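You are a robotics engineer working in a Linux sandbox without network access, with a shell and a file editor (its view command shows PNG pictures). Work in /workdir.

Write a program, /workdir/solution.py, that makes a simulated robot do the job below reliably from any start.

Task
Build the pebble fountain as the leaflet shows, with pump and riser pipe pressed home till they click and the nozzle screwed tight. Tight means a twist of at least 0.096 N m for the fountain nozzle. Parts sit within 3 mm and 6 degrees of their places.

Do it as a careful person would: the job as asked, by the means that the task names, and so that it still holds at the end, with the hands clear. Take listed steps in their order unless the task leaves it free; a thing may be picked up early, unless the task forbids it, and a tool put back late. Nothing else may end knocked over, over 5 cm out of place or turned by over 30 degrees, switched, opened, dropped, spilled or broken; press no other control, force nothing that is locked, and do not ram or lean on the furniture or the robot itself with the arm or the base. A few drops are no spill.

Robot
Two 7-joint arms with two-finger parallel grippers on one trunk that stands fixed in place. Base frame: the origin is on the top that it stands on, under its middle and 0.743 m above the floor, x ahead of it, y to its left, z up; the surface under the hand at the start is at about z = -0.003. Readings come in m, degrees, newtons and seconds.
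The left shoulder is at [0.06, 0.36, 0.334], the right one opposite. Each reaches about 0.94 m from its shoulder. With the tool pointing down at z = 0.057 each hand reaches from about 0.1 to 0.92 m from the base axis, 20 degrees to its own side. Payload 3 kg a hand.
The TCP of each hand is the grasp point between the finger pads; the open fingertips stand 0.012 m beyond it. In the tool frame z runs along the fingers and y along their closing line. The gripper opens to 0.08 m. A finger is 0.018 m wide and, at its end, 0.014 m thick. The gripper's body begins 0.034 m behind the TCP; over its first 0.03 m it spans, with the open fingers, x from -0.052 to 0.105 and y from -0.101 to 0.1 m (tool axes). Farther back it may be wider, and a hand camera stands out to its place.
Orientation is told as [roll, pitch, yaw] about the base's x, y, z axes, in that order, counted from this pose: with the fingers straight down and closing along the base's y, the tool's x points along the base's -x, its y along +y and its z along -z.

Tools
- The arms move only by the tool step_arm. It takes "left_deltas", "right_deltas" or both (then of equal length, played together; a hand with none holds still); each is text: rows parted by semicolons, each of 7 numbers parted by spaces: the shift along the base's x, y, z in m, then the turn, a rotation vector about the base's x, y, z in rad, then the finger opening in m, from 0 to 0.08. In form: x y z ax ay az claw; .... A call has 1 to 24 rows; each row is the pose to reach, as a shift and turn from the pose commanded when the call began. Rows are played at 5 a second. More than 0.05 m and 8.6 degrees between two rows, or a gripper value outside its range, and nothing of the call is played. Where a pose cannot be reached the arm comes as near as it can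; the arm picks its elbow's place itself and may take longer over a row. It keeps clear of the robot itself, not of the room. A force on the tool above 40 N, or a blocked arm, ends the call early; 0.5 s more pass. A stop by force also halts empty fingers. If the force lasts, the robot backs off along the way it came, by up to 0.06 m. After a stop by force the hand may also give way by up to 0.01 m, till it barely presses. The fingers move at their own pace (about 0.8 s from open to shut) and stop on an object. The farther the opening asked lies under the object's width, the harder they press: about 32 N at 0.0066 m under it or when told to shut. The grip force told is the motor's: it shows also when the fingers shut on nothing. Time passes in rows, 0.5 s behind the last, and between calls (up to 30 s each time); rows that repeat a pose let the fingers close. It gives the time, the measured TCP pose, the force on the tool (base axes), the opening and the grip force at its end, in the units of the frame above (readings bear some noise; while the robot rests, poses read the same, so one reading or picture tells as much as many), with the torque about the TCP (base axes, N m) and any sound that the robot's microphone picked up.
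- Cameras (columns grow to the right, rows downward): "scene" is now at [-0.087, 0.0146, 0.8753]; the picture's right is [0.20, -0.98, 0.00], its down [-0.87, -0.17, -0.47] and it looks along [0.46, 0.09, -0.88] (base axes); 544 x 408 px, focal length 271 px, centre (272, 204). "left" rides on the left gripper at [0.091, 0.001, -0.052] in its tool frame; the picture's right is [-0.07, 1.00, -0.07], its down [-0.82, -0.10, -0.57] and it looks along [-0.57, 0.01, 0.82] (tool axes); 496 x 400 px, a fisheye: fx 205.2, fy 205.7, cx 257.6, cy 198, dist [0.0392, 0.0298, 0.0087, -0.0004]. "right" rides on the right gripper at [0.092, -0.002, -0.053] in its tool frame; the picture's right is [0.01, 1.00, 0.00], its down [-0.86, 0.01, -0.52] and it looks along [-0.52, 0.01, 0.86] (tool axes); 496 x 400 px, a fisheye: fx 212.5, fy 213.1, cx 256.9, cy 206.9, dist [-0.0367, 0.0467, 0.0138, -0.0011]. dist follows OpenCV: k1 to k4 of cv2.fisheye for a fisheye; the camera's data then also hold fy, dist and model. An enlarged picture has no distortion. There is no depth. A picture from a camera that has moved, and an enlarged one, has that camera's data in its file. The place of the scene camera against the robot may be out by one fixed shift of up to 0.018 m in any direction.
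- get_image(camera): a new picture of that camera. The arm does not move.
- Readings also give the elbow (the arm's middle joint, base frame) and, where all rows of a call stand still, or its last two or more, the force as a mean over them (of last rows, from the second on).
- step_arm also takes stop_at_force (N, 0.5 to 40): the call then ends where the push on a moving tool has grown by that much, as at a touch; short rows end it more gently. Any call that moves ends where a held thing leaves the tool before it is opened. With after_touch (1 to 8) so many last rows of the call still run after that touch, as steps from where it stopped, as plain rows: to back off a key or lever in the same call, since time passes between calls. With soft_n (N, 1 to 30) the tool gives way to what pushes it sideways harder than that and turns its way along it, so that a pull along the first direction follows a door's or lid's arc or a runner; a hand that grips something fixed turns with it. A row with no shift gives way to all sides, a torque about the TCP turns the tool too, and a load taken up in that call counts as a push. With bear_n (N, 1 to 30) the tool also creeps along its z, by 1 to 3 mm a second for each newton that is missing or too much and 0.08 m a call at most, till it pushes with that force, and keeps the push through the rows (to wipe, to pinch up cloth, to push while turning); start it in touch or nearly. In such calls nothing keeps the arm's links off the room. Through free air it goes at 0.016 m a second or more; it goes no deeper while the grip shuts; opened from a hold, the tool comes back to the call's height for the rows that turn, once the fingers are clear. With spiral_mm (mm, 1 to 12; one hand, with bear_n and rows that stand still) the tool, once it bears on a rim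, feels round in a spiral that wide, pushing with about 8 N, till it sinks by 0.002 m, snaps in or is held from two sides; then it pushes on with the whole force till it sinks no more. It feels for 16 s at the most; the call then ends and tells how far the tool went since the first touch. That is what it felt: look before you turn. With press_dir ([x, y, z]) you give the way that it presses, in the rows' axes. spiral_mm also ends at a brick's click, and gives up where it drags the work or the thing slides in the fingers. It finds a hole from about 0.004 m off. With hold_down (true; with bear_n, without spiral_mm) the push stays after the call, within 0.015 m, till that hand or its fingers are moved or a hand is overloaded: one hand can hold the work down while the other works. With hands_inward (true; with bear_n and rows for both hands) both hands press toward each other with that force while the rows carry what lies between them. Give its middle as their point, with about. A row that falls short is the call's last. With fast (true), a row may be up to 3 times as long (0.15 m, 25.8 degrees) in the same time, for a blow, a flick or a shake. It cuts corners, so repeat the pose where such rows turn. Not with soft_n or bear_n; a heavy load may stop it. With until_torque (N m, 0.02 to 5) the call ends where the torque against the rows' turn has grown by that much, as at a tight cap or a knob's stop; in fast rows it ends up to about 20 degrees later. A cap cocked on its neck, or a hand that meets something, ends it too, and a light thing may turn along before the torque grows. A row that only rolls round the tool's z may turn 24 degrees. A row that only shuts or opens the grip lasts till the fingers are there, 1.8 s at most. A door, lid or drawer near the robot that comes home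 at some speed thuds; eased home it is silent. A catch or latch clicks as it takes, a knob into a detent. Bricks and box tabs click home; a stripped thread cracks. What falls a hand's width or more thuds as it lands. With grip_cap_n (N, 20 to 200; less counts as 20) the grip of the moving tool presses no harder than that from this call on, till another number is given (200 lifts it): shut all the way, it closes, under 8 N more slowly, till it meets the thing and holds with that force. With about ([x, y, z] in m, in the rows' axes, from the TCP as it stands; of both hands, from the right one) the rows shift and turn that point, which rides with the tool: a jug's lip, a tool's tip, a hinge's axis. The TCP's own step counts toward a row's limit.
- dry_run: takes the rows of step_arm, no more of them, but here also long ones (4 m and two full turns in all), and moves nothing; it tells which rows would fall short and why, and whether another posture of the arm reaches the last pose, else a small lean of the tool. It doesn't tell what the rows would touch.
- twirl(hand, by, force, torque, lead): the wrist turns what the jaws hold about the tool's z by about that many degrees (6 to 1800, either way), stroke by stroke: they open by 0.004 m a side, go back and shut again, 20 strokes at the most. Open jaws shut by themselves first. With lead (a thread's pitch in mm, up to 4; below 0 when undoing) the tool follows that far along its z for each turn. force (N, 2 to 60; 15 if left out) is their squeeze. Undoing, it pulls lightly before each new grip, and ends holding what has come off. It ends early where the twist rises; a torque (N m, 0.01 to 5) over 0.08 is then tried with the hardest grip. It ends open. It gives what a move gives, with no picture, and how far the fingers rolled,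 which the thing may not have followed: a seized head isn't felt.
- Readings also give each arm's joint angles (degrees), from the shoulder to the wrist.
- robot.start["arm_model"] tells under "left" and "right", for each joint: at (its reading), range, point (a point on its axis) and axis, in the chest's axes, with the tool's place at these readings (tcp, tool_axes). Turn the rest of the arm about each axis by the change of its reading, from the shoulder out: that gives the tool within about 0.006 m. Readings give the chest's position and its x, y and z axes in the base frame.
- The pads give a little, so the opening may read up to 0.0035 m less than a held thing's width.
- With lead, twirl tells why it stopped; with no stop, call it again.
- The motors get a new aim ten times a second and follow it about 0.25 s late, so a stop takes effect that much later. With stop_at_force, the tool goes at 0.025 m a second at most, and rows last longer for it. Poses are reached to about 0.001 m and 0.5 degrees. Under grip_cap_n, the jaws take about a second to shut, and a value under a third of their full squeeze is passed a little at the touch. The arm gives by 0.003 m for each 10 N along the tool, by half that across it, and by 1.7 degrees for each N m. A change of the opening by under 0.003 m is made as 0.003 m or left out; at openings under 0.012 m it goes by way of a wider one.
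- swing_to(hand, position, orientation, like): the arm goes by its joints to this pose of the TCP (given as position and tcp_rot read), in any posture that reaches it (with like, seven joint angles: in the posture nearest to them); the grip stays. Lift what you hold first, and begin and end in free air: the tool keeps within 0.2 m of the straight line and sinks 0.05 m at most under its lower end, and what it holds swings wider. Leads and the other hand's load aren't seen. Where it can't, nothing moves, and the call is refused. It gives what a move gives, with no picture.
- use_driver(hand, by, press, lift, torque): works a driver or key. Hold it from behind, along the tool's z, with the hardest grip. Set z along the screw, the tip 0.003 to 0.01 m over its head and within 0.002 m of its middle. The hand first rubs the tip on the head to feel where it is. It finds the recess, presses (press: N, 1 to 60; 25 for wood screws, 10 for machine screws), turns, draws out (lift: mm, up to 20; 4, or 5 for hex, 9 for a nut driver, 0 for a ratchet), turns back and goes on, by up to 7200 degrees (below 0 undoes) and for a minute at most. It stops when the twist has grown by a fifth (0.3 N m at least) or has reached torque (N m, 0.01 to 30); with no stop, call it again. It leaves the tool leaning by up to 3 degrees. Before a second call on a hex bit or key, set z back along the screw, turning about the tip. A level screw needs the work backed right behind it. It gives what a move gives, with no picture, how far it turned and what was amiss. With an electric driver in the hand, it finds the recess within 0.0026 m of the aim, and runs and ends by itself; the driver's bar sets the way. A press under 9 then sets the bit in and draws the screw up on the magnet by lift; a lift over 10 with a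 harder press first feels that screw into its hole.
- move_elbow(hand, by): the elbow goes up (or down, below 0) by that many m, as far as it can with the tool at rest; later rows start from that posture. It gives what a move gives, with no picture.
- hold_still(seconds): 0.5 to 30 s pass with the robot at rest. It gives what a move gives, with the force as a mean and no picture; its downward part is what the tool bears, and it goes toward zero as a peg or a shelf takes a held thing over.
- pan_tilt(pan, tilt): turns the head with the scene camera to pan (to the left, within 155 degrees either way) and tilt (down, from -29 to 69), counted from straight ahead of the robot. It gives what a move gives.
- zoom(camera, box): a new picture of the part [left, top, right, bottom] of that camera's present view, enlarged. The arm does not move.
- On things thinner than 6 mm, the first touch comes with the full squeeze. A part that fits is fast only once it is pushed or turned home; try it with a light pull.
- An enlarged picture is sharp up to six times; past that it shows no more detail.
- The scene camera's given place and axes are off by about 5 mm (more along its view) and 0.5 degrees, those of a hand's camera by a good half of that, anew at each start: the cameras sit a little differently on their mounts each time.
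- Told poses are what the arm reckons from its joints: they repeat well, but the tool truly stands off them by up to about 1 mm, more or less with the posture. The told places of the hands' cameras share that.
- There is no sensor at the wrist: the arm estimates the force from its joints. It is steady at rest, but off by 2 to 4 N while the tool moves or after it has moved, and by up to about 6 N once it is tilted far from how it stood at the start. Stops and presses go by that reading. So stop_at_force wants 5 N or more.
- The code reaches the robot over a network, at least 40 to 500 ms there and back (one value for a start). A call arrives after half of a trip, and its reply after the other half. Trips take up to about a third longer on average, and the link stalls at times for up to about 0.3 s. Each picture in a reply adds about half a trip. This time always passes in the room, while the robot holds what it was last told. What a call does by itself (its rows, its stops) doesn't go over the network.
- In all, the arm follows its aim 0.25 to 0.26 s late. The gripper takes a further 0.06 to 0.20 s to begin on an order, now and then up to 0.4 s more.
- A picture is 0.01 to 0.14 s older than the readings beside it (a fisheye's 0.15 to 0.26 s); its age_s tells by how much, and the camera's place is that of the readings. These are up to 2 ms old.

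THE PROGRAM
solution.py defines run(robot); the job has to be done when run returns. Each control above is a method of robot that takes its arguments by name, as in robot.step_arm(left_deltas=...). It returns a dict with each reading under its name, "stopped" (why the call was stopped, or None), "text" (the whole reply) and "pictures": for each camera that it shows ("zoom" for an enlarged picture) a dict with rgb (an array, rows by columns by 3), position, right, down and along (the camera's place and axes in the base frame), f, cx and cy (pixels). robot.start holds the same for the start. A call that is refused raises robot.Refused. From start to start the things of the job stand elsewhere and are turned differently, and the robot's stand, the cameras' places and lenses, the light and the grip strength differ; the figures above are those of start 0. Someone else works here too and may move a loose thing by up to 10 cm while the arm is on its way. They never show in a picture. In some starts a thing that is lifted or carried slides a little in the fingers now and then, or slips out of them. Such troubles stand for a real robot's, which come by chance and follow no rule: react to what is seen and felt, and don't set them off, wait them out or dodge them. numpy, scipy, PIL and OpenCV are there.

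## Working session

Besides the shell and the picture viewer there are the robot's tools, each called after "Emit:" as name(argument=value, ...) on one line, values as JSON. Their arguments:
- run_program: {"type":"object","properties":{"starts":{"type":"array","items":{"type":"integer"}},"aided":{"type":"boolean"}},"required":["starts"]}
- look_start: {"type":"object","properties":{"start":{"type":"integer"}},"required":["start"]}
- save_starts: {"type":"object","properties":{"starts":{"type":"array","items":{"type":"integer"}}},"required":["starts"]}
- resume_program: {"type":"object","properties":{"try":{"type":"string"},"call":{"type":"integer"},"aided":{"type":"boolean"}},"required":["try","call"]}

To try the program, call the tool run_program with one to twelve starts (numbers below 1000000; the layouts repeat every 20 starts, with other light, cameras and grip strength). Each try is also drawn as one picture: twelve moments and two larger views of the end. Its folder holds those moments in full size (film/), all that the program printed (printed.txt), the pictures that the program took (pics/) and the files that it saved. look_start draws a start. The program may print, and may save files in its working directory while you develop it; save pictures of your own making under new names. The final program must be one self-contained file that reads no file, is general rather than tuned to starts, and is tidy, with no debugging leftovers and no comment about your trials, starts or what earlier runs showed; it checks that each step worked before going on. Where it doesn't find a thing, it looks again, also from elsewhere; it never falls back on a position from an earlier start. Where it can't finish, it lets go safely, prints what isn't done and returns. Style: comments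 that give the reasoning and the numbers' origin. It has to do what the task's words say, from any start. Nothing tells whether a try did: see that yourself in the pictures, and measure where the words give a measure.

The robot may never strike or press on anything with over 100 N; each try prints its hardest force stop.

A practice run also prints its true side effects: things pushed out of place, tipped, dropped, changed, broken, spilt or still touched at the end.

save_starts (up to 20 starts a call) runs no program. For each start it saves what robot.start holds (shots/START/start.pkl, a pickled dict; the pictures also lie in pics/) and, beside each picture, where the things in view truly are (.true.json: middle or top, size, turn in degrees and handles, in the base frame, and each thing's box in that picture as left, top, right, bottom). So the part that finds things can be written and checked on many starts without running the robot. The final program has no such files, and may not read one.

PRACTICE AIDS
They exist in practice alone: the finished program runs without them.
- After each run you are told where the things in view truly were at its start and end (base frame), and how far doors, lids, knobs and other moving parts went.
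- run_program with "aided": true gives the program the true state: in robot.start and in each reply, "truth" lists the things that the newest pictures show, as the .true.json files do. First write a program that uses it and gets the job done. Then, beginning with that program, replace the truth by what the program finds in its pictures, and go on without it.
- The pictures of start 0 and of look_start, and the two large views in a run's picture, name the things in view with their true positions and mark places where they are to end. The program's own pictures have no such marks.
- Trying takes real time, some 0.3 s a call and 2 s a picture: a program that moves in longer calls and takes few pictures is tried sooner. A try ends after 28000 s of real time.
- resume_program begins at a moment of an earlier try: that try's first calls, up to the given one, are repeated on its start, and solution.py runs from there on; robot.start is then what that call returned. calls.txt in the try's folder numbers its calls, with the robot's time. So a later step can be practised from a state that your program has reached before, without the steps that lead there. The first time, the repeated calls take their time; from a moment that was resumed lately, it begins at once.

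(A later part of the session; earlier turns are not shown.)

```bash
cd /workdir && cat src/50_find.py
```

```text
# ---------------------------------------------------------------- finding things

# The stretch of table that is mapped (m): all that the hands can reach.
MAP_FROM, MAP_TO = np.array([-0.3, -1.1]), np.array([1.1, 1.1])
FINE, COARSE = 0.002, 0.01


def map_cells(step, z):
    x, y = (low + step * np.arange(round((high - low) / step)) for low, high in zip(MAP_FROM, MAP_TO))
    return np.stack(np.meshgrid(x, y, [z], indexing="ij"), -1)[:, :, 0]


def tones(picture):
    """For each pixel, in logarithms: green over red, green over blue, and lightness."""
    log = np.log(picture.smooth() + DARK_LEVEL)
    return np.dstack([log[..., 1] - log[..., 0], log[..., 1] - log[..., 2], log.mean(2)])


# How far the tones of a bare surface stray: shade changes its lightness far more than its hue.
MAT_SPREAD, WOOD_SPREAD = np.array([0.08, 0.12, 1.1]), np.array([0.1, 0.18, 0.3])


def mat_tone(picture, table, known):
    """The mat is the greenest of the common tones on the table ahead, if that is in view."""
    points = map_cells(0.02, table)[20:48, 30:80].reshape(-1, 3)
    found = picture.sample(picture.project(points[picture.shows(points)])[None], tones(picture))[0]
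    if len(found) < 50:
        return known
    scaled = found / MAT_SPREAD
    common = cKDTree(scaled).query_ball_point(scaled, 0.5, return_length=True)
    return found[np.argmax(common * (common > common.max() / 4) * np.exp(10 * found[:, 0]))]


def against(pixels, tone, spread):
    """The pixels' tones less a surface's, which first settles on this picture, and where they match it."""
    off = pixels - tone
    for _ in range(2):
        near = off[::4, ::4][np.linalg.norm(off[::4, ::4] / spread, axis=2) < 1]
        if len(near) > 300:
            off -= np.median(near, 0)
    # Shade goes deeper than sheen goes bright.
    return off, np.linalg.norm(np.maximum(off * [1, 1, 1.5], -off) / spread, axis=2) < 1


class Thing:
    def __init__(self, kind, T, scale, quality=1.0, fallen=False):
        self.kind, self.T, self.scale, self.quality, self.fallen = kind, T, scale, quality, fallen

    @property
    def place(self):
        return self.T[:3, 3]

    @property
    def middle(self):
        return apply(self.T, self.kind.waist * self.scale / 1000 * UP)

    @property
    def top(self):
        return max(solid[:, 2].max() for solid in self.solids())

    @property
    def bottom(self):
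        return min(solid[:, 2].min() for solid in self.solids())

    @property
    def tumbled(self):
        return tilt_of(self.T) > 4

    def at(self, T):
        return Thing(self.kind, T, self.scale, self.quality, self.fallen)

    def posed(self, middle, rotation):
        return self.at(pose(middle, rotation) @ pose(-self.kind.waist * self.scale / 1000 * UP))

    def resting(self, rotation):
        """The thing so turned, on the level of the origin and right over that."""
        return self.posed(-self.posed(0 * UP, rotation).bottom * UP, rotation)

    def solids(self):
        return [apply(self.T, solid * self.scale / 1000) for solid in self.kind.solids]

    def boxes(self):
        return [self.T @ box(*(self.scale * np.array([s.min(0), s.max(0)]).T)) for s in self.kind.solids]

    def core(self):
        """Points well inside its main body."""
        body = self.solids()[0]
        return 0.7 * body + 0.3 * body.mean(0)

    def footprint(self):
        return cv2.convexHull(np.float32(1000 * self.solids()[0][:, :2]))

    def overlaps(self, other):
        a, b = self.footprint(), other.footprint()
        return cv2.intersectConvexConvex(a, b)[0] > 0.2 * min(cv2.contourArea(a), cv2.contourArea(b))

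    def clashes(self, other):
        """Whether both claim the same room, rather than that one lies on the other."""
        a, b = (thing.solids()[0][:, 2] for thing in (self, other))
        return min(a.max(), b.max()) > max(a.min(), b.min()) + 0.001 and self.overlaps(other)


def edge_image(picture, bare, blur):
    return np.dstack([np.log(picture.smooth(blur) + DARK_LEVEL) @ OPPONENT.T,
                      cv2.GaussianBlur(np.float32(bare), (0, 0), blur)])


def edge_scores(shape, T, scale, shifts, apart, picture, image):
    """The contrast between `apart` px inside and outside a shape's edges, for each of some shifts."""
    points, directions = (x[::3] for x in model_edges(shape, T, scale, picture))
    across = max(1.0, apart) * edge_pixels(picture, points, directions)[1]
    pixels = picture.project(points + shifts[:, None])
    change = picture.sample(pixels + across, image) - picture.sample(pixels - across, image)
    contrast = np.linalg.norm(change[..., :3], axis=2)
    return np.mean((contrast / (contrast + 0.15) + abs(change[..., 3])) * picture.holds(pixels), 1)


def best_match(shape, scale, places, yaws, step, picture, image, rotation=np.eye(3)):
    """The place and further turn at which a shape's edges meet the most contrast; places are `step` mm apart."""
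    middle = places.mean(0)
    apart = 0.8 * step * pixels_per_mm(picture, model_edges(shape, pose(middle, rotation), scale, picture)[0].mean(0))
    best = -1, None, scale
    for turned in (turn(UP, yaw) @ rotation for yaw in yaws):
        score = edge_scores(shape, pose(middle, turned), scale, places - middle, apart, picture, image)
        if score.max() > best[0]:
            best = score.max(), pose(places[score.argmax()], turned), scale
    return best


def level_shifts(far, count):
    steps = np.linspace(-far, far, count) / 1000
    return np.stack(np.meshgrid(steps, steps, [0]), -1).reshape(-1, 3)


def match_near(shape, thing, picture, far, turned=0):
    """The best pose for a shape within `far` mm and `turned` degrees of where a thing is thought to be."""
    places, step, yaws = thing.place + level_shifts(far, 21), far / 10, np.arange(-turned, turned + 1, 2)
    size = pixels_per_mm(picture, model_edges(shape, thing.T, thing.scale, picture)[0].mean(0))
    image = edge_image(picture, np.zeros(picture.rgb.shape[:2]), 0.4 * step * size)
    return best_match(shape, thing.scale, places, yaws, step, picture, image, thing.T[:3, :3])[1]


class Search:
    """Looks for parts that stand at height z in one picture; `bare` marks the empty ground in it."""

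    def __init__(self, picture, bare, z, within=None):
        self.picture, self.bare, self.z = picture, bare, z
        coarse = map_cells(5 * COARSE, z)
        if within is None:
            within = coarse[picture.holds(picture.project(coarse), 0)]
        low, high = within.min(0) - 0.05, within.max(0) + 0.05
        self.cells = np.stack(np.meshgrid(*(np.arange(low[k], high[k], FINE) for k in (0, 1)), [z],
                                          indexing="ij"), -1)[:, :, 0]
        # Ground that shows through a part's hole (13 mm) does not count as ground.
        ground = cv2.medianBlur(np.uint8(picture.marked(self.cells, bare)), 3)
        self.ground = cv2.morphologyEx(ground, cv2.MORPH_OPEN, disc(0.007 / FINE))
        self.tints = picture.sample(picture.project(self.cells), picture.tints)
        self.inland = 1000 * FINE * cv2.distanceTransform(1 - self.ground, cv2.DIST_L2, 5).clip(0, 999)

    def patches(self, kind, step):
        """Groups of places where an island in the ground is about as wide as the part."""
        body = kind.solids[0]
        half_width, height = np.ptp(body[:, :2], axis=0).min() / 2, body[:, 2].max()
        around = 2 * int((min(kind.radius, 3 * half_width) + 0.3 * height + 15) / 1000 / FINE) + 1
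        # A straight shore leaves this share of ground in the window; an island leaves more.
        shore = 0.5 - self.inland / (1000 * FINE * around)
        fits = cv2.blur(np.float32(self.ground), (around, around)) > shore + 0.05
        fits &= (self.inland > 0.75 * half_width) & (self.inland < 1.15 * half_width + 0.5 * height + 3)
        fits &= cv2.blur(np.float32(kind.coloured(self.tints)), (int(half_width / 500 / FINE),) * 2) > 0.3
        every = max(1, round(step / 1000 / FINE))
        labels, count = ndimage.label(fits[::every, ::every], np.ones((3, 3)))
        eye = self.picture.eye
        for label, window in enumerate(ndimage.find_objects(labels), 1):
            places = self.cells[::every, ::every][window][labels[window] == label]
            yield places + (eye - places) * [1, 1, 0] * height / 2000 / (eye[2] - self.z)

    def standing_free(self, thing):
        """The share of a thing's silhouette that is not ground and has ground just outside it."""
        picture = self.picture
        inside = picture.silhouette(thing.solids())
        if not inside.any():
            return 0.0
        out = (cv2.distanceTransform(np.uint8(~inside), cv2.DIST_L2, 3) - 1.5) / pixels_per_mm(picture, thing.place)
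        # A shiny part tints the ground for some 5 mm around it.
        return self.bare[(out > 3) & (out < 9)].mean() * (1 - self.bare[inside].mean())

    def sightings(self, kind, scales):
        """All that may be such a part, each with a quality of up to 1; of several scales, the best is refined."""
        step = max(2.0, kind.radius / 25)
        yaws = np.linspace(0, 180, int(kind.radius / step) + 4 if kind.period else 1, endpoint=False)
        image = edge_image(self.picture, self.bare, 0.7 + 0.15 * step)
        matches = [(*max((best_match(kind.rough, scale, places, yaws, step, self.picture, image)
                          for scale in scales), key=first), places) for places in self.patches(kind, step)]
        sigma = doubt(across=2 * step, yaw=10 * bool(kind.period), size=len(scales) - 1)
        found = []
        for score, T, scale, places in sorted(matches, key=first)[-5:]:
            if score > 0.55:
                # The circles of a round part also match each other, so its island's middle is tried too.
                guesses = [T] if kind.period else [T, upright(places.mean(0))]
                fit = best_fit(kind, [self.picture], guesses, scale, sigma, step, rough=True)
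                thing = Thing(kind, fit.T, fit.scale)
                thing.quality = fit.closeness * fit.seen ** 0.5 * (0.2 + 0.8 * self.standing_free(thing))
                thing.pic = self.picture  #DEV
                found.append(thing)
        return found

    def leaflets(self):
        """Poses and scales for the leaflets: pale cards that face the robot, with ground at their lower edge."""
        shore = self.cells[::2, ::2][abs(self.inland[::2, ::2] - 4) < 3]
        middle = shore + LEAFLET_FACE.mean(0) / 1000
        pale = LEAFLET.coloured(self.picture.tints) & ~self.bare
        pale = cv2.blur(np.float32(pale), (int(250 * pixels_per_mm(self.picture, middle.mean(0))),) * 2)
        shore = shore[self.picture.marked(middle, pale > 0.5) & self.picture.shows(middle)]
        image, yaws = edge_image(self.picture, self.bare, 1.2), np.arange(-30, 31, 2)
        while len(shore):
            _, T, scale = max((best_match(LEAFLET.shape, scale, shore, yaws, 6, self.picture, image)
                               for scale in np.arange(0.85, 1.2, 0.03)), key=first)
            shore = shore[np.linalg.norm(shore - T[:3, 3], axis=1) > 0.4]
            yield T, scale


def closest(fits):
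    return max(fits, key=lambda fit: fit.closeness)


def best_fit(kind, pictures, guesses, *more, rough=False):
    """The two ends of a pebble, or of the board, differ only a little, so both are tried."""
    shape, ways = kind.rough if rough else kind.shape, (0, 180) if kind.period == 360 else (0,)
    return closest(Fit(shape, pictures, T @ upright([0, 0, 0], way), *more) for T in guesses for way in ways)


def ground_scale(picture):
    """Pixels a mm, where the picture's middle meets the table."""
    return pixels_per_mm(picture, picture.eye - picture.T[:3, 2] * picture.eye[2] / picture.T[2, 2])


def likeness(picture, samples):
    """For each pixel, from 0 to 1: how much more common its tint is among the samples than in the picture."""
    def bins(tints):
        return tuple(np.clip(np.divide(tints, [0.06, 0.07, 0.12]) + 30, 0, 59).astype(int).reshape(-1, 3).T)

    def spread(tints):
        counts = np.zeros((60, 60, 60))
        np.add.at(counts, bins(tints), 1)
        return ndimage.gaussian_filter(counts / counts.sum(), 1)

    part, whole = spread(samples), spread(picture.tints[::3, ::3])
    return np.float32(part / (part + 2 * whole + 2e-5))[bins(picture.tints)].reshape(picture.bare.shape) * ~picture.bare


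def blobs(part, samples, picture, known):
    """How much each pixel is the middle of a patch of the part's size and colour; and which show known things."""
    size, taken = ground_scale(picture), picture.silhouette(known, 4 * ground_scale(picture))
    like = likeness(picture, samples) * ~taken
    small, large = np.sort(part.kind.halves)[1:]
    inner, outer = (cv2.blur(like, (1 + 2 * int(radius * size),) * 2) for radius in (0.8 * small, 1.5 * large + 8))
    return np.maximum(inner - 1.5 * outer, 0), taken


def blob_votes(views, points, occlusion):
    """For each point in space, the mean of `blobs` over the pictures that can tell."""
    votes, voters = np.zeros(len(points)), np.ones(len(points))
    for picture, (image, taken) in views:
        tells = picture.marked(points, ~taken) & (picture.shows(points) if occlusion else True)
        votes += tells * picture.marked(points, image)
        voters += tells
    return votes / (voters if occlusion else np.sqrt(voters))


def attitudes(kind):
    """Rotations some 18 degrees apart that cover the ways in which a part can lie, as far as its outline tells."""
    k = np.arange(60 if kind.period else 120)
    z, around = 1 - k / 59.5, 2.4 * k  # the golden angle spreads the axes evenly
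    axes = np.c_[np.sqrt(1 - z**2) * np.cos(around), np.sqrt(1 - z**2) * np.sin(around), z]
    return [between(UP, axis) @ turn(UP, yaw) for axis in axes for yaw in range(0, 180, 15 if kind.period else 180)]


def at_rest(part, level):
    """The part on each of its faces at some level, in turns of 12 degrees."""
    faces = [between(up, UP) for up in np.eye(3)[not part.kind.period:]]
    rests = [part.resting(turn(UP, yaw) @ face) for face in faces
             for yaw in range(0, 360, 12 if part.kind.period or face[2, 2] < 0.5 else 360)]
    return [shifted(rest.T, [*part.middle[:2], level]) for rest in rests]


def pose_of(part, middle, levels, samples, pictures):
    """A part as close pictures show it, known by `samples` of its tints.

    Mostly it rests on one of the levels, near where it was thought to be; else it is propped up about `middle`."""
    kind, like = part.kind, [likeness(picture, samples) for picture in pictures]
    step, views = max(2.0, kind.radius / 12), []
    for picture, mask in zip(pictures, like):
        apart = 0.8 * step * pixels_per_mm(picture, part.middle)
        views.append((apart, picture, edge_image(picture, (mask + ~picture.bare) / 2, apart / 2)))

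    def fitted(T, tilt=8, some=pictures):
        return Fit(kind.shape, some, T, part.scale, doubt(3, 3, tilt, 8), step)

    def evidence(fit):
        """Edges that are not there reach a closeness of 0.25."""
        return (fit.closeness - 0.25) * fit.count

    def singly(T):
        """Taken one by one, the pictures tell finer differences."""
        return [fitted(T, 1, [picture]) for picture in pictures]

    def likeliest(guesses, shifts, count):
        scores = np.array([sum(edge_scores(kind.rough, T, part.scale, shifts, *view) for view in views) for T in guesses])
        ranked = np.argsort(-scores.max(1))[:count]
        return max((fitted(shifted(guesses[k], shifts[scores[k].argmax()])) for k in ranked), key=evidence)

    fits = [likeliest(at_rest(part, level), level_shifts(14 * step, 29), 5) for level in levels] + [fitted(part.T)]
    nudges = np.array(list(product(range(-2, 3), repeat=3))) * step / 1000
    for about in (middle, part.at(max(fits, key=evidence).T).middle):
        fits.append(likeliest([part.posed(about, rotation).T for rotation in attitudes(kind)], nudges, 8))
    rough = part.at(max(fits, key=evidence).T)
    ways_round = [rough.posed(rough.middle, rough.T[:3, :3] * signs).T
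                  for signs in ((1, 1, 1), (-1, -1, 1), (1, -1, -1), (-1, 1, -1))]
    fit = fitted(max((T for T in ways_round if kind not in REVERSIBLE or T[2, 2] >= 0),
                     key=lambda T: sum(map(evidence, singly(T))) + 5 * T[2, 2]))  # in doubt, the right way up
    found = part.at(fit.T)
    level = fitted(found.posed(found.middle, between(fit.T[:3, 2], UP) @ fit.T[:3, :3]).T, 0)
    if tilt_of(fit.T) < 20 and level.closeness > fit.closeness - 0.08:  # two more freedoms alone gain up to that
        found.T = level.T
        fit = level  #DEV
    coloured = np.mean([mask[picture.silhouette(found.solids())].mean() for picture, mask in zip(pictures, like)])
    found.quality = np.mean([fit.closeness * min(1, fit.seen / 0.6) for fit in singly(found.T)])
    found.quality *= np.interp(coloured, (0, 0.3, 0.5, 1), (0, 1, 1, 1.5))
    found.fit, found.coloured, found.ways = fit, coloured, singly(found.T)  #DEV
    afloat = min(found.bottom - np.array(levels), key=abs)
    found.T[2, 3] -= afloat * (abs(afloat) < 0.004)
    return found


def orange(picture, size, blur):
    """Copper is more orange than anything it can lie on, in light or shade; `size` is in px a mm, `blur` in mm."""
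    image = np.float32(np.log(picture.smooth(0.7) + DARK_LEVEL) @ [1.5, -1, -0.5])
    without_highlights = cv2.morphologyEx(image, cv2.MORPH_CLOSE, disc(2.5 * size))
    return cv2.GaussianBlur(without_highlights, (0, 0), blur * size)


def copper_bars(pictures, cells):
    """For each cell in space, the share of the pictures that show a narrow bar of copper there."""
    votes, voters = np.zeros(cells.shape[:-1]), np.full(cells.shape[:-1], 2.0)
    for picture in pictures:
        size = ground_scale(picture)
        bars = cv2.morphologyEx(orange(picture, size, 1.2), cv2.MORPH_TOPHAT, disc(11 * size))
        bars = cv2.dilate(np.clip(bars / 0.5, 0, 1), disc(4 * size))  # the cameras disagree by about that many mm
        pixels = picture.project(cells.reshape(len(cells), -1, 3))
        held = picture.holds(pixels).reshape(votes.shape)
        votes += held * picture.sample(pixels, bars).reshape(votes.shape)
        voters += held
    return votes / voters


def copper_rod(pictures, earlier, table):
    """The middle, axis and quality of the best line of copper; one that was there earlier counts for less."""
    cells = map_cells(COARSE, table + 0.006)[:, :, None] + COARSE * np.arange(19)[:, None] * UP
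    new = copper_bars(pictures, cells) - 0.6 * copper_bars(earlier, cells)
    best = np.column_stack(np.unravel_index(np.argsort(-new.ravel())[:250], new.shape))
    a, b = (best[k] for k in np.triu_indices(len(best), 1))
    middles, axes = (a + b) / 2, unit(b - a)
    lines = (middles + np.arange(-8, 9)[:, None, None] * axes).T  # the pipe is 17 cells long
    scores = np.mean(ndimage.map_coordinates(new, lines, order=1, mode="nearest") * (lines[2] > -0.7), 1)
    return cells[0, 0, 0] + COARSE * middles[scores.argmax()], axes[scores.argmax()], scores.max()


def copper_view(picture, pipe, reach):
    """What `outline_contrast` needs of a picture, to compare it `reach` mm inside and outside the pipe's outline."""
    size = pixels_per_mm(picture, pipe.middle)
    return picture, orange(picture, size, 0.7 * reach), size * reach


def outline_contrast(pipe, picture, image, reach):
    """How much more copper there is inside a pipe's outline than outside it; 1 if that is plain all round."""
    steps = []
    for edges in pipe.kind.shape:
        points, directions = model_edges([edges], pipe.T, pipe.scale, picture)
        pixels, normals = edge_pixels(picture, points, directions)
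        outward = normals * np.sign(np.sum(normals * (pixels - pixels.mean(0))))
        inside, outside = picture.sample(pixels + np.multiply.outer([-reach, reach], outward), image)
        steps.append(np.tanh((inside - outside) / 0.3) * picture.holds(pixels))
    return np.concatenate(steps).mean()


def traced(pipe, pictures):
    """The fallen pipe, laid onto some close pictures from coarse to fine, with either end ahead."""
    def at(x):
        return pipe.posed(x[:3] / 1000, between(UP, x[3:]))

    def misfit(x, views):
        return -np.mean([outline_contrast(at(x), *view) for view in views]) + (np.linalg.norm(x[3:]) / 80 - 1) ** 2

    start = np.r_[1000 * pipe.middle, 80 * pipe.T[:3, 2]]
    guesses = [start + np.r_[up * UP, slope * UP] for up in (-8, 4, 16) for slope in (-6, 6)]
    for reach in (5, 2.5, 1.2):
        views = [copper_view(picture, pipe, reach) for picture in pictures]
        found = [optimize.minimize(misfit, x, (views,), "Nelder-Mead", tol=0.2,
                                   options=dict(initial_simplex=x + 2 * reach * np.eye(7, 6))) for x in guesses]
        best = min(found, key=lambda result: result.fun)
        guesses = [best.x, best.x * [1, 1, 1, -1, -1, -1]]
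    print('  in traced', np.round([-best.fun for best in found], 2), best.x[:3], '%.1f tilt %.1f' % (yaw_of(at(best.x).T), tilt_of(at(best.x).T)), file=LOG)  #DEV
    return Thing(pipe.kind, at(best.x).T, pipe.scale, -best.fun, fallen=True)
```

View /workdir/tmp/a.png

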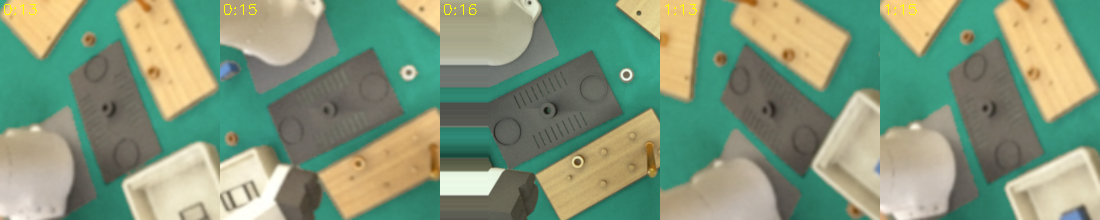

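```bash
cd /workdir && sed -n 1,340p src/80_job.py
```

```text
# ---------------------------------------------------------------- the job

TRIES = 8  # for each step
# A picture that shows nothing of what is sought can make the numerics fail; that, too, calls for a new look.
SETBACKS = (Trouble, ValueError, IndexError, ArithmeticError, cv2.error)
TIGHT = (0.125, 0.125, 0.125, 0.125, 0.11, 0.1)  # N m, call by call; 0.096 is asked, and the pads slip at about 0.19
# Where to try next (mm in the tool's level axes) when a part meets the rim of its seat. The camera
# looks along x, so that is where it judges worst.
PECKS = ((0, 0), (0, 0), (1.2, 0), (-1.2, 0), (0, 1.2), (0, -1.2), (2.4, 0), (-2.4, 0))


def surround(thing, margin):
    """Points round a thing, for an enlarged picture of it."""
    return (skin(thing.boxes(), 0.03)[:, None] + rectangle(margin, margin, 0)).reshape(-1, 3)


def easiest(stations, purpose):
    station = min(filter(None, stations), key=lambda station: station.strain, default=None)
    if not station:
        raise Trouble(f"there is no way to {purpose}")
    return station


def best_views(views, count):
    """Of some pairs of a merit and a camera's shift, the shifts that show most and lie well apart."""
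    def merit(some):
        apart = min(np.linalg.norm(a[1] - b[1]) for a, b in combinations(some, 2))
        return sum(map(first, some)) + min(0.6 * (count - 1), 10 * apart)
    return [shift for _, shift in max(combinations(views, count), key=merit, default=[(0, 0 * UP)])]


def nearest_turn(seat, yaw):
    """The seat's pose, turned as near to `yaw` as the part's symmetry allows."""
    period = seat.kind.period
    return upright(seat.place, yaw + (wrap(yaw_of(seat.T) - yaw, period) if period else 0))


class Job:
    def __init__(self, robot):
        self.world = World()
        self.rig = Rig(robot, self.world)
        self.arms = self.rig.arms
        self.calibrated = False
        self.refused = set()  # the kinds that were pushed without a click

    def planner(self, leave_out=None):
        # Until the cameras are calibrated, the map may be out by 0.03 m.
        return Planner(self.world, self.arms, leave_out, doubtful=0.01 if self.calibrated else 0.04)

    # ---- getting to know the table

    def park_arms(self):
        if self.world.basin:
            planner = self.planner()
            for arm in self.arms:
                arm.park(planner)
            return
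        # Before anything is known, they go straight up and back, over all that a table holds.
        for arm in self.arms:
            x, y, z = arm.tool[:3, 3]
            arm.glide(pose([min(x, 0.5), y, max(z, 0.42)], arm.tool[:3, :3]), step=0.04)
        for arm in self.arms:
            arm.swing(arm.q, PARKED)

    def scene_pictures(self, spots=()):
        """The head's view of the table, then enlarged pictures of some spots on it."""
        self.park_arms()
        self.rig.do("pan_tilt", pan=0, tilt=66)
        whole = self.rig.picture("scene")
        tiles = [self.rig.picture("scene", whole.frame(rectangle(0.26, 0.24, 0) + [x, y, 0])) for x, y in spots]
        return self.world.mark_ground("scene", [whole] + tiles, anew=True)

    def look_at(self, arm, planner, point, distance, lean, yaws=YAWS[::2]):
        """Point a hand's camera at something from about that far; tells whether it could."""
        back = pose(-apply(SIGHT @ arm.lens.bracket, distance * UP))
        stations = [planner.station(arm, pose(point, tool_axes(yaw, lean)) @ back, 0) for yaw in yaws]
        for station in sorted(filter(None, stations), key=lambda station: station.strain + 30 * station.rise)[:3]:
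            try:
                arm.visit(planner, station)
                return True
            except Trouble:
                continue
        return False

    def arms_over(self, planner, point, distance):
        """Bring each hand's camera in turn straight above a point, the nearer one first."""
        for arm in sorted(self.arms, key=lambda arm: np.linalg.norm(arm.tool[:3, 3] - point)):
            if self.look_at(arm, planner, point, distance, 35):
                yield arm

    def sight_fingertips(self, arm):
        """The fingertips tell how the camera is shifted on its mount, and how it is rolled."""
        pictures = [arm.picture(apply(arm.tool, slab(0.014, 0.012, -0.008, 0.018, y=y))) for y in (-0.043, 0.043)]
        found, steps = [], np.linspace(-0.009, 0.009, 7)
        for shift in sorted(product(steps, steps, steps[1::2]), key=np.linalg.norm):
            for picture in pictures:
                picture.screens = []
                picture.remount(pose(shift))
            fit = Fit(fingertips(arm.width), pictures, arm.tool, 1, doubt(mount=(3, 0, 0.4)), 2)
            found.append((fit.closeness, pictures[0].mount))
            if fit.closeness > 0.68:  # laid on the wrong edges, it reaches about 0.45
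                break
        self.world.mounts[arm.hand] = max(found, key=first)[1]

    def calibrate(self, arm):
        """Views of the basin from all round give the camera's true aim, the table's height and the kit's size."""
        world, planner, fits = self.world, self.planner(), []
        if not self.look_at(arm, planner, world.basin.place, 0.3, 35):
            raise Trouble(f"the {arm.hand} hand cannot look at the basin")
        self.sight_fingertips(arm)
        basin = world.spot_basin(world.mark_ground(arm.hand, [arm.picture()]), BASIN_SCALES)
        for view in range(4):
            yaws = 120 * view + np.arange(-30, 31, 15)
            if view == 0 or any(self.look_at(arm, planner, basin.place, *how, yaws) for how in ((0.22, 0), (0.27, 15))):
                pictures = [arm.picture(surround(basin, 0.015)), arm.picture(basin.place + circle(0.07, 0.015))]
                rough = Fit(BASIN.shape, pictures[:1], basin.T, basin.scale, doubt(10, 10, yaw=3), 8)
                fits.append(Fit(BASIN.shape + BAYS, pictures, rough.T, basin.scale, doubt(5, 5, 2, 2), 2))
                record(fits[-1], 'calibrate')  #DEV
        return world.reconcile(arm.hand, fits)

    def measure_basin(self):
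        world, overview = self.world, self.scene_pictures()
        world.basin = world.spot_basin(overview, BASIN_SCALES)
        world.map_clutter(overview)
        a, b = (self.calibrate(arm) for arm in self.arms)
        if not np.allclose(a.T, b.T, atol=[0.02] * 3 + [0.006]):
            raise Trouble("the two hands do not find the basin in the same place")
        world.basin = Thing(BASIN, upright((a.T + b.T)[:3, 3] / 2, yaw_of(a.T + b.T)), (a.scale + b.scale) / 2)

    def survey(self):
        """Look over the whole table, with the head and with each hand from two places that vary."""
        world = self.world
        if not self.calibrated:
            self.measure_basin()
        pictures = self.scene_pictures(product((0.17, 0.62), (-0.6, -0.2, 0.2, 0.6)))
        if not self.calibrated:
            world.line_up_scene(pictures)
            self.calibrated = True
        planner = self.planner()
        spots = [(0.45, -0.2), (0.3, -0.58), (0.45, 0.2), (0.3, 0.58)] + 2 * world.hemmed_in
        if world.lost:  # it may lie behind the basin or the stack, or have rolled toward the robot
            spots += [world.basin.place + [0.15, 0, 0]] + [place - [0.1, 0, 0] for place in world.lost.values()]
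        for spot in sorted(spots, key=lambda spot: spot[1]):
            arm = self.arms[int(spot[1] < 0)]
            below = np.r_[spot[:2] + self.rig.random.uniform(-0.05, 0.05, 2), 0]
            if self.look_at(arm, planner, below, 0.5, 35):
                views = [arm.picture(), arm.picture(below + circle(0.25, 0))]
                pictures += world.mark_ground(arm.hand, views, anew=True)
        world.take_stock(pictures)
        for kind in world.lost:
            self.seek(kind, pictures)
            world.map_clutter([picture for picture in pictures if picture.whole])

    def seek(self, kind, pictures):
        """Follow the leads to a fallen part, until a close look leaves no doubt."""
        world, found = self.world, []
        for picture in pictures:
            picture.screens = picture.robot + world.fountain()
        for lead in world.leads(kind, pictures):
            if all(part.quality < 0.5 for part in found):
                print('  in lead %.2f %.2f' % (getattr(lead, 'score', 0), lead.quality), 1000 * lead.middle, file=LOG)  #DEV
                found += self.size_up(lead)
        if found:
            world.recover(best_of(found))

    def close_view(self, arm, part, margin):
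        picture = self.world.mark_ground(arm.hand, [arm.picture(), arm.picture(surround(part, margin))])[1]
        picture.screens += self.world.fountain()
        return picture

    def close_views(self, part):
        """Three pictures of a part from above. The hand only shifts between them, so they share the arm's error."""
        planner, fountain, pictures = self.planner(), self.world.fountain(), []
        for arm in self.arms_over(planner, part.middle, 0.3):
            arm.jaws(WIDEST)
            centre, views = arm.tool, []
            for offset in np.r_[circle(0, 0, 1), circle(0.05, 0, 8), circle(0.1, 0, 12)]:
                view = arm.view_from(shifted(centre, offset))
                view.screens += fountain
                if planner.can_sidestep(arm, centre, offset):
                    views.append((view.shows(surround(part, 0.01)).mean() - np.linalg.norm(offset), offset))
            for offset in best_views(views, 3) * (len(views) > 4):
                arm.move(shifted(centre, offset))
                pictures.append(self.close_view(arm, part, 0.035))
                arm.glide(centre)
            if pictures:
                break
        return pictures

    def size_up(self, part):
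        """Yields a fallen part as it is seen to lie, if it is there. Other things reach a quality of 0.35."""
        if part.kind is PIPE and not part.tumbled:  # that shows badly from above
            yield part
            return
        pictures = self.close_views(part)
        seen = pictures and self.world.close_up(part, pictures)
        if seen: sized(self, part, seen, pictures)  #DEV
        if seen and seen.quality > 0.4:
            yield seen

    def check_neighbours(self, arm):
        """Bare mat where a thing near the hand should be means that the map is out of date."""
        picture = self.world.mark_ground(arm.hand, [arm.picture()])[0]
        for thing in self.world.loose + [self.world.basin]:
            if thing.quality > SURE and np.linalg.norm(thing.place - arm.tool[:3, 3]) < 0.3:
                if np.mean(picture.marked(thing.core(), picture.bare) & picture.shows(thing.core())) > 0.6:
                    self.world.mistaken.append(thing)
                    raise Trouble(f"the {thing.kind.name} is no longer where it was")

    # ---- taking a part

    def plan(self, seat, parts):
        """The best next move toward filling a seat with one of these parts."""
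        planners, moves = [self.planner(leave_out=part) for part in parts], []
        for way in (Planner.fitting, Planner.staging, Planner.dragging):
            if not any(move.cost < 2 * EASY for move in moves):
                moves += filter(None, (way(planner, part, seat) for planner, part in zip(planners, parts)))
        return min(moves, key=lambda move: move.cost + 10 * (move.part.quality < SURE), default=None)

    def make_room(self, seat, parts):
        """No move serves. First look again, from more sides; then put a part that lies in the way aside."""
        world = self.world
        places, world.hemmed_in = world.hemmed_in, []
        for place in places:
            for other in sorted(world.loose, key=lambda thing: np.linalg.norm(thing.place - place))[1:4]:
                its_seat = world.seated(next(step for step in STEPS[world.done:] if step[0] is other.kind))
                if self.plan(its_seat, [other]):
                    self.lay_down(self.fetch(its_seat, [other]))
                    return
        world.mistaken, world.hemmed_in = [], [part.place for part in parts[:1]]
        world.lost.setdefault(seat.kind, world.basin.place)
        for part in parts:
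            part.fallen = True
        raise Trouble(f"no {seat.kind.name} " + ("can be reached" if parts else "is to be seen"))

    def examine(self, arm, part):
        """Settle from close by that the part is what it seemed, and just how it lies."""
        world, fits = self.world, {}
        picture = self.close_view(arm, part, 0.015)
        if part.kind is PIPE and part.tumbled:  # one view can only tell that it is still there
            if outline_contrast(part, *copper_view(picture, part, 3)) < 0.2:
                raise Trouble("the pipe is no longer where it was")
            return
        for kind in [part.kind] + LOOK_ALIKES.get(part.kind, []) * (not part.tumbled):
            turned = bool(kind.period) or part.tumbled
            guess = match_near(kind.shape, part, picture, 12, 8 * turned)
            fits[best_fit(kind, [picture], [guess], part.scale, doubt(3, 0.5, yaw=3 * turned), 2)] = kind
        fit = closest(fits)
        record(fit, 'examine')  #DEV
        if fit.support < 0.4 - 0.1 * part.tumbled or fits[fit] is not part.kind:
            world.mistaken.append(part)
            raise Trouble(f"the {part.kind.name} is not where it seemed to be")
        part.T, part.quality = pose([*fit.T[:2, 3], part.place[2]], fit.T[:3, :3]), CLOSE_UP
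        world.learn_tints(part, [picture])

    def take(self, arm, part, grip):
        """Come down on a part, shut the fingers, see how it lies between them, and lift it."""
        kind = part.kind
        arm.opening = opening_for(part, grip)
        arm.move(shifted(grip, arm.above(grip) * UP))
        arm.move(shifted(grip, (part.top - tips_height(grip) + 0.012) * UP))
        # A fallen part may lie propped up, so that the fingers land early. That will do if they are beside it.
        early = not arm.glide(grip, 0.003, stop_at_force=TOUCH) and arm.above(grip) > 0.003
        if early:
            if not part.fallen or tips_height(arm.tool) > part.top - 0.005:
                arm.failures.append(grip)
                raise Trouble(f"the fingers met something beside the {kind.name}")
            arm.rise(0.003)
        arm.jaws(0, LEAST_SQUEEZE if kind in SOFT else FULL_SQUEEZE)
        narrowest = np.ptp(kind.solids[kind in (PIPE, DECK)], axis=0)[:2 + part.tumbled].min() * part.scale / 1000
        if not 0.9 * narrowest - 0.003 < arm.width < width_across(part, grip) + 0.002:
            arm.jaws(opening_for(part, grip))
            self.world.mistaken.append(part)
            raise Trouble(f"the fingers did not close on the {kind.name}")
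        picture = arm.picture(surround(part, 0.006))
        if part.tumbled:
            guesses = [squared(part, arm.tool).T] + [part.T] * (kind is not PIPE)
            sigma = doubt(1.5, 0.8, yaw=1) if kind is PIPE else doubt(2, 1, 3, 3)
        else:
            guesses = [part.T, match_near(kind.shape, part, picture, 3)]
            guesses += [shifted(part.T, arm.above(grip) * UP)] * bool(early)
            sigma = doubt(2, 0.8 + early, (kind is PIPE) + 2 * early, 2 * bool(kind.period), size=0.4)
        fit = closest(Fit(kind.shape, [picture], T, part.scale, sigma, 2) for T in guesses)
        record(fit, 'take')  #DEV
        arm.held = Thing(kind, inverse(arm.tool) @ fit.T, fit.scale, fallen=part.fallen)
        self.world.loose.remove(part)
        self.lift_off(arm)

    def lift_off(self, arm):
        """Lift the held part. If it reaches under an arm's stand, draw it out first, and lift it past that."""
        points = skin(arm.part(arm.tool).boxes()[:1], 0.008)
        if berth(points) > 0:
            arm.rise(0.04)
            return
        up = np.clip(STAND_OVERHANG - 0.004 - points[:, 2].max(), 0.002, 0.025)
        heights = self.planner().heights
        ways = [by for radius in (0.01, 0.02, 0.03, 0.045, 0.06) for by in circle(radius, 0, 16)]
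        out = min(ways, key=lambda by: np.mean(look_up(heights, FINE, points + by) > points[:, 2] + up)
                  + 0.1 * np.linalg.norm(by) - 10 * min(0, berth(points + by)))
        arm.rise(up)
        arm.glide(shifted(arm.tool, out), 0.005, stop_at_force=TOUCH)
        arm.glide(shifted(arm.tool, 0.14 * UP), 0.015)

    def drag(self, arm, part, tool, by):
        """Rest the shut fingers on a part and slide it along; they grip it better than the mat does."""
        arm.jaws(0)
        self.feel_down(arm, tool, 0.006, -0.004)
        arm.glide(shifted(arm.tool, -BEARING * UP))
        arm.glide(shifted(arm.tool, by - BEARING * UP), 0.003, stop_at_force=2.5 * TOUCH)
        arm.rise(0.04)
        arm.failures.append(tool)  # should the part have stayed behind, the next try goes another way
        part.T, part.quality = shifted(part.T, by), JUST_MOVED

    def check_hold(self, arm):
        """See how the part lies in the fingers now: it may have slid down, and a long one may have swung."""
        part, kind = arm.part(arm.tool), arm.held.kind
        picture, turned, long = arm.picture(surround(part, 0.01)), bool(kind.period), kind is PIPE or kind.radius > 30
        fit = Fit(kind.shape, [picture], part.T, part.scale, doubt(1, 0.3, kind is PIPE, turned), 1)
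        sigma, slides = doubt(2, 2, 2 * long, 2 * turned), np.arange(0, part.top - tips_height(arm.tool), 0.004)[:9]
        slid = fit
        for angle in (0, -7, 7)[:1 + 2 * long]:
            if angle == 0 or slid.support < 0.45:  # one view hardly tells a swing, so that is the last guess
                swung = arm.tool @ pose(rotation=turn([0, 1, 0], angle)) @ arm.held.T
                slid = closest([slid] + [Fit(kind.shape, [picture], shifted(swung, -down * UP), part.scale, sigma, 2)
                                         for down in slides])
        if slid.closeness > fit.closeness + 0.08:  # its further freedoms alone gain up to that
            fit = slid
        print(f"  hold {kind.name}: sup {fit.support:.2f} clo {fit.closeness:.2f} slid {fit is slid} {slid.closeness:.2f} by {1000 * (fit.T - part.T)[:3, 3]} {np.degrees(rotvec(fit.T[:3, :3] @ part.T[:3, :3].T))}", file=LOG); record(fit, 'hold')  #DEV
        if fit.support < 0.25:
            raise Trouble(f"the {kind.name} has shifted in the fingers")
        arm.held.T = inverse(arm.tool) @ fit.T

    def feel_down(self, arm, home, depth, end):
        """Go down to `end` above a pose, most slowly from `depth` on; returns how far above it the hand got.

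        The joints stick a little, so it goes in legs, each of which takes out the last one's error."""
        arm.move(shifted(home, arm.above(home) * UP))
        for height, step in ((depth + 0.01, 0.005), (depth + 0.003, 0.004), (max(end, depth - 0.014), CREEP),
```

```bash
cd /workdir && sed -n 341,670p src/80_job.py
```

```text
                             (end + 0.004, 0.004), (end, CREEP)):
            if height < arm.above(home) - 0.0007:
                if not arm.glide(shifted(home, height * UP), step, stop_at_force=TOUCH):
                    break
        return arm.above(home)

    def let_go(self, arm):
        part = arm.part(arm.tool)
        arm.held = None
        arm.jaws(min(WIDEST, max(arm.width + 2 * PLAY, 0.028)))
        return part

    def lay_down(self, arm, wanted=()):
        """Set the held part on the table: in one of the wanted poses, or else wherever there is room."""
        planner, opening, load = self.planner(), arm.width + 2 * PLAY, arm.load

        def stations(goals):
            found = (planner.delivery(arm, T @ inverse(arm.held.T), opening, load, MOST_FALL + 0.004) for T in goals)
            return list(islice(filter(None, found), 12))

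        anywhere = ((laid.T for laid in planner.laid_out(rest, YAWS[::2])) for rest in rests(arm.held, opening))
        choice = next(filter(None, map(stations, [wanted, *anywhere])), [])
        station = easiest(choice, f"put the {arm.held.kind.name} down")
        arm.visit(planner, station)
        arm.move(shifted(station.tool, 0.045 * UP))
        self.feel_down(arm, station.tool, 0.006, -0.002)
        rest = arm.held.resting(arm.part(station.tool).T[:3, :3])
        part = rest.at(shifted(rest.T, [*self.let_go(arm).middle[:2], self.world.table]))
        part.quality = JUST_MOVED
        self.world.loose.append(part)
        closing = arm.tool[:3, 1]  # the fingers leave along their own faces, since the part may lean on one
        arm.move(shifted(arm.tool, 0.05 * unit(UP - closing[2] * closing)), step=0.01)

    # ---- fitting it

    def landmark(self, seat):
        """The thing that a part goes onto, its edges that show where, and the mouth of the seat."""
        world = self.world
        under = [thing for thing in world.built() if np.linalg.norm((thing.place - seat.place)[:2]) < 0.01]
        if under:
            thing = max(under, key=lambda thing: thing.top)
            return thing, PIPE_TIP if thing.kind is PIPE else thing.kind.shape, thing.top
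        if seat.kind is CUP:
            return seat, CUP_RING, seat.place[2] + SHALLOW[CUP][0]
        return world.basin, BAYS, seat.place[2] + 0.008

    def measure_seat(self, arm, planner, seat):
        """Where the seat is for this hand: seen past the held part from two sides, in the posture that will fit it."""
        basin, (thing, shape, mouth) = self.world.basin, self.landmark(seat)
        others = [other for other in self.world.built() if other.top > mouth + 0.001]
        walls = self.world.walls()
        above = shifted(nearest_turn(seat, yaw_of(arm.part(arm.tool).T)) @ inverse(arm.held.T),
                        (planner.limits(seat)["clearance"] + 0.015) * UP)
        spot = np.r_[seat.place[:2], mouth]
        views = []
        # The deck fits the basin to half a degree, so it is moved aside till the basin's rim shows as well.
        radii = (0.12, 0.14) if seat.kind is DECK else (0.03, 0.045, 0.06, 0.08, 0.1)
        for offset in np.concatenate([circle(radius, 0, 12) for radius in radii]):
            tool = shifted(above, offset)
            view = arm.view_from(tool)
            view.screens += walls + [B for other in others + [arm.part(tool)] for B in other.boxes()]
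            shown = view.shows(spot + circle(0.012 if thing.kind is PIPE else 0.028, 0, 24)).mean()
            if planner.can_sidestep(arm, above, offset):
                views.append((shown - 3 * np.linalg.norm(offset), offset))
        offsets, pictures, wide = best_views(views, 2), [], []
        arm.move(above)
        for offset in offsets:
            arm.move(shifted(above, offset))
            radius = {PIPE: 0.02, BASIN: 0.06}.get(thing.kind, 0.04)
            pictures.append(arm.picture(spot + circle(radius, 0), others + [arm.part(arm.tool)]))
            pictures[-1].screens += walls
            if seat.kind is DECK or offset is offsets[-1]:
                wide.append(arm.picture(surround(basin, 0.01), self.world.built() + [arm.part(arm.tool)]))
        whole = Fit(BASIN.shape, wide, basin.T, basin.scale, doubt(2, 1, yaw=1), 2)
        record(whole, 'whole')  #DEV
        guesses = [thing.T] + [match_near(shape, thing, picture, 6) for picture in pictures]
        sigma = doubt(across=3, height=1, yaw=2 * (thing.kind is BASIN))
        fit = closest(Fit(shape, pictures, T, thing.scale, sigma, 1.5) for T in guesses)
        record(fit, 'seat')  #DEV
        if fit.support < 0.3 or whole.seen > 0.3 and whole.support < 0.4:
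            raise Trouble(f"the seat of the {seat.kind.name} is not where it was")
        correction = fit.T @ inverse(thing.T)
        turned = whole.moved[5] * (seat.kind is DECK)
        return seat.at(correction @ seat.T @ upright([0, 0, 0], turned)), apply(correction, spot)[2]

    def insert(self, arm, seat):
        """Bring the held part down into its seat, or onto the pipe as far as the hand can follow."""
        kind, planner, opening = seat.kind, self.planner(), arm.width + 2 * PLAY
        limits = planner.limits(seat)
        limits["most_drop"] += 0.004
        arm.visit(planner, easiest((planner.delivery(arm, T @ inverse(arm.held.T), opening, arm.load, **limits)
                                    for T in equivalents(seat)), f"fit the {kind.name} as it is held"))
        for peck in PECKS:
            self.check_hold(arm)
            found, mouth = self.measure_seat(arm, planner, seat)
            yaw = yaw_of(arm.part(arm.tool).T)
            home = nearest_turn(found, yaw) @ inverse(arm.held.T)
            home = shifted(home, turn(UP, yaw_of(home)) @ [*peck, 0] / 1000)
            depth, short = mouth - found.place[2], 0.0
            if kind in SHALLOW:
                # It enters by less than the cameras can tell, so it first feels the mouth's height beside the seat.
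                sink, aside = SHALLOW[kind]
                felt = self.feel_down(arm, shifted(home, aside * home[:3, 1]), depth, depth - 0.005)
                depth = np.clip(felt, depth - 0.003, depth + 0.003)
                short = depth - sink
                arm.rise(0.012)
            elif kind.drop:
                short = planner.lift_needed(nearest_turn(seat, yaw) @ inverse(arm.held.T), opening)
            left = self.feel_down(arm, home, depth, short - 0.0015 * (not kind.drop))
            print(f"  in {kind.name}: left {1000 * left:.1f} short {1000 * short:.1f} depth {1000 * depth:.1f} off {1000 * (found.place - seat.place)} {wrap(yaw_of(found.T) - yaw_of(seat.T)):.2f} err {1000 * (arm.tool - home)[:2, 3]} {np.degrees(rotvec(arm.tool[:3, :3] @ home[:3, :3].T))}", file=LOG)  #DEV
            if left < short + min(0.004, 0.55 * (depth - short)):
                return
            arm.rise(max(0, limits["clearance"] - left) + 0.02)
        raise Trouble(f"the {kind.name} does not go into its seat")

    def press_home(self, arm, seat, clicks_before):
        """Push until it clicks, which takes up to 25 N.

        That is about all the pads can hold. So on a part that has refused before, they end by bearing on its shoulder.
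        """
        for k, force in enumerate((18, 30, 33) + (33, 33) * (seat.kind in self.refused)):
            if self.rig.clicks > clicks_before:
                break
            if k == 3:
                self.let_go(arm)
                arm.rise(seat.solids()[-1][:, 2].min() + 0.004 - tips_height(arm.tool))
                arm.jaws(0)
                arm.held = seat.at(inverse(arm.tool) @ seat.T)
            arm.push(force)
        if self.rig.clicks == clicks_before:
            self.refused.add(seat.kind)
            raise Trouble(f"the {seat.kind.name} did not click")

    def fetch(self, seat, parts):
        """Get one of the parts into a hand that can fit it; returns that arm."""
        for _ in range(12):
            if parts and parts[0].fallen and parts[0].quality == JUST_MOVED:
                parts = [self.world.recover(part) for part in self.size_up(parts[0])]
                if not parts:
                    raise Trouble(f"the {seat.kind.name} did not stay where it was put")
            move = self.plan(seat, parts)
            if not move:
                self.make_room(seat, parts)
                continue
            arm, part, planner, grip = move.take.arm, move.part, self.planner(leave_out=move.part), move.take.tool
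            parts, expected = [part], copy(part)
            if part.quality < CLOSE_UP or not np.allclose(arm.tool[:2], grip[:2], atol=[0.15] * 3 + [0.025]):
                arm.opening = WIDEST
                arm.visit(self.planner(), move.take)
                self.check_neighbours(arm)
                arm.move(shifted(grip, max(HOVER, planner.lift_needed(grip, WIDEST) + 0.02) * UP))
                self.examine(arm, part)
            # A plan holds if it was made after a close look, which this one bears out.
            if expected.quality == CLOSE_UP and np.allclose(part.T, expected.T, atol=[0.05] * 3 + [0.005]):
                grip = part.T @ inverse(expected.T) @ grip
                if move.dragged:
                    self.drag(arm, part, grip, move.goal.place - expected.place)
                    continue
                self.take(arm, part, grip)
                if move.goal is seat:
                    return arm
                self.lay_down(arm, equivalents(move.goal) if move.goal else ())
                parts = self.world.loose[-1:]
        raise Trouble(f"no hand gets a good hold of the {seat.kind.name}")

    def fill(self, seat):
        """Put in the part of one step."""
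        parts = [part for part in self.world.loose if part.kind is seat.kind]
        # One that has fallen comes first: it may lie in the way of the build.
        arm = self.fetch(seat, [part for part in parts if part.fallen and part.quality == CLOSE_UP] or parts)
        clicks = self.rig.clicks
        self.insert(arm, seat)
        if seat.kind in (PUMP, PIPE):
            self.press_home(arm, seat, clicks)
        elif seat.kind is FILTER:
            arm.push(20)  # it rubs in its frame, so it would stay at the height where the fingers leave it
            if arm.part(arm.tool).place[2] > seat.place[2] + 0.003:
                raise Trouble("the filter does not go down in its frame")
        if self.let_go(arm).fallen or len(parts) == 1:
            self.world.lost.pop(seat.kind, None)
        self.world.done += 1
        arm.rise(0.05)

    # ---- finishing a step

    def tighten(self, seat):
        """Screw the nozzle down from above until the twist is reached."""
        planner, pipe = self.planner(), self.world.fitted(PIPE)
        nozzle = seat.at(upright([*seat.place[:2], pipe.top - SHALLOW[NOZZLE][0]]))
        station = easiest((planner.station(arm, grip_on(nozzle, yaw, 0), 0.03) for arm in self.arms for yaw in YAWS),
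                          "turn the nozzle")
        arm = station.arm
        arm.opening = opening_for(nozzle, station.tool)
        arm.visit(planner, station)
        picture = arm.picture(surround(nozzle, 0.015))
        guesses = [match_near(NOZZLE.shape, thing, picture, 6) for thing in (nozzle, seat)]
        fit = best_fit(NOZZLE, [picture], guesses, nozzle.scale, doubt(3, 1), 2)
        record(fit, 'tighten')  #DEV
        if fit.support < 0.3:
            self.world.take_back()
            raise Trouble("the nozzle did not stay on the pipe")
        grip = shifted(station.tool, fit.T[:3, 3] - nozzle.place)
        self.feel_down(arm, grip, 0.003, 0)
        for torque in TIGHT:
            stopped = self.rig.do("twirl", hand=arm.hand, by=720, force=20, torque=torque, lead=NOZZLE_PITCH)
            if stopped:
                break
        arm.opening, sunk = arm.width, -arm.above(station.tool)
        arm.rise(0.04)
        if "torque asked" not in str(stopped) or sunk < 0.003:
            raise Trouble(f"the nozzle is not tight: {stopped}")

    def measure_turn(self, seat):
        """How far a part on the pipe is turned from its seat, seen from straight above together with the basin."""
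        basin = self.world.basin
        for arm in self.arms_over(self.planner(), seat.place, 0.3):
            picture = arm.picture(surround(basin, 0.01), [self.world.fitted(PIPE)])
            base = Fit(BASIN.shape, [picture], basin.T, basin.scale, doubt(2, 2, yaw=1), 3).T
            seat = seat.at(base @ inverse(basin.T) @ seat.T)
            if seat.kind is not DECK:
                picture = arm.picture(surround(seat, 0.02), [self.world.fitted(PIPE)])
            guesses = [match_near(seat.kind.shape, seat.at(shifted(seat.T, up * UP)), picture, 2, turned)
                       for up, turned in ((0, 0), (0, 40), (0.01, 4))]
            fit = closest(Fit(seat.kind.shape, [picture], T, seat.scale, doubt(2, 3, yaw=3), 2) for T in guesses)
            record(fit, 'lie'); print(f"  in lie {1000 * (fit.T - seat.T)[:3, 3]} {wrap(yaw_of(fit.T) - yaw_of(seat.T), 360):.2f}", file=LOG)  #DEV
            if fit.support > 0.3:
                return wrap(yaw_of(fit.T) - yaw_of(seat.T))
        raise Trouble(f"the {seat.kind.name} is not to be seen on the pipe")

    def touch(self, seat, askew, end):
        """Rest the shut fingers on one end of a part on the pipe; returns the arm, and how much too high the end is."""
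        planner = self.planner()
        length, _, height = seat.kind.solids[0].max(0) * seat.scale / 1000
        spot = apply(seat.T @ upright([0, 0, 0], askew), [0.72 * end * length, 0, height])
        station = easiest(planner.touches(spot, circle(0.005, 0, 6)), f"touch the {seat.kind.name}")
        station.arm.opening = 0
        station.arm.visit(planner, station)
        return station.arm, self.feel_down(station.arm, station.tool, 0.01, -0.005)

    def drag_round(self, arm, centre, angles):
        """Lead the resting fingers round the pipe, through some angles, at half a degree a row."""
        resting = inverse(pose(centre)) @ shifted(arm.tool, -BEARING * UP)
        legs = [np.linspace(a, b, 2 + int(2 * abs(b - a))) for a, b in zip([0] + angles, angles)]
        arm.follow([upright(centre, angle) @ resting for angle in np.concatenate(legs)])

    def true_up(self, seat):
        """Turn a pebble back if it has swung round on its way down the pipe."""
        for end in (1, -1, 1, -1):
            askew = self.measure_turn(seat)
            if abs(askew) < 3:
                return
            arm, _ = self.touch(seat, askew, end)
            self.drag_round(arm, seat.place, [-askew - np.sign(askew)])  # the arm gives by about a degree's worth
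            arm.rise(0.04)
        raise Trouble(f"the {seat.kind.name} does not point the right way")

    def settle(self, deck):
        """The deck mostly lands on the basin's rim, 10 mm too high. Turned to and fro, it drops in."""
        ends_down = 0
        for end in (1, -1) * 4:
            askew = 0 if ends_down else self.measure_turn(deck)
            arm, high = self.touch(deck, askew, end)
            print(f"  in settle {1000 * high:.1f}", file=LOG)  #DEV
            ends_down = ends_down + 1 if high < 0.004 else 0
            if not ends_down:
                self.drag_round(arm, deck.place, [angle - askew for angle in (3, -3, 0)])
            arm.rise(0.04)
            if ends_down == 2:
                return
        raise Trouble("the deck does not sink into the basin")

    def finish(self, seat):
        if seat.kind is NOZZLE:
            self.tighten(seat)
        elif seat.kind is DECK:
            self.settle(seat)
        elif seat.kind.period == 360:
            self.true_up(seat)

    # ---- all of it

    def free_hands(self):
        for arm in self.arms:
            if arm.held:
                self.world.lost[arm.held.kind], arm.held.fallen = arm.tool[:3, 3], True
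                self.lay_down(arm)

    def build(self):
        """Go through the steps. After any trouble, look over the whole table again."""
        world, surveyed, tries = self.world, False, 0
        while world.checked < len(STEPS) and tries < TRIES:
            try:
                if not surveyed:
                    self.free_hands()
                    self.survey()
                    surveyed = True
                seat = world.seated(STEPS[world.checked])
                if world.done == world.checked:
                    self.fill(seat)
                self.finish(seat)
                world.checked, world.hemmed_in, tries = world.done, [], 0
            except SETBACKS as trouble:
                print(trouble)
                print('!!', trouble if isinstance(trouble, Trouble) else 'CRASH ' + traceback.format_exc()[-600:], file=LOG)  #DEV
                surveyed, tries = False, tries + 1

    def stand_clear(self):
        """Empty the hands and park them. A part for which no room is found is eased down on what lies beneath."""
        for attempt, arm in product(range(3), self.arms):
            try:
                if arm.held and attempt:
                    height = arm.part(arm.tool).place[2] - self.world.table
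                    arm.glide(shifted(arm.tool, -height * UP), 0.003, stop_at_force=TOUCH)
                    self.let_go(arm)
                self.free_hands()
                arm.park(self.planner())
            except SETBACKS as trouble:
                print(trouble)


def run(robot):
    job = Job(robot)
    job.build()
    if job.world.basin:
        job.stand_clear()
    undone = [step[0].name for step in STEPS[job.world.checked:]]
    print("Not done: " + ", ".join(undone) if undone else "The fountain is built.")
```

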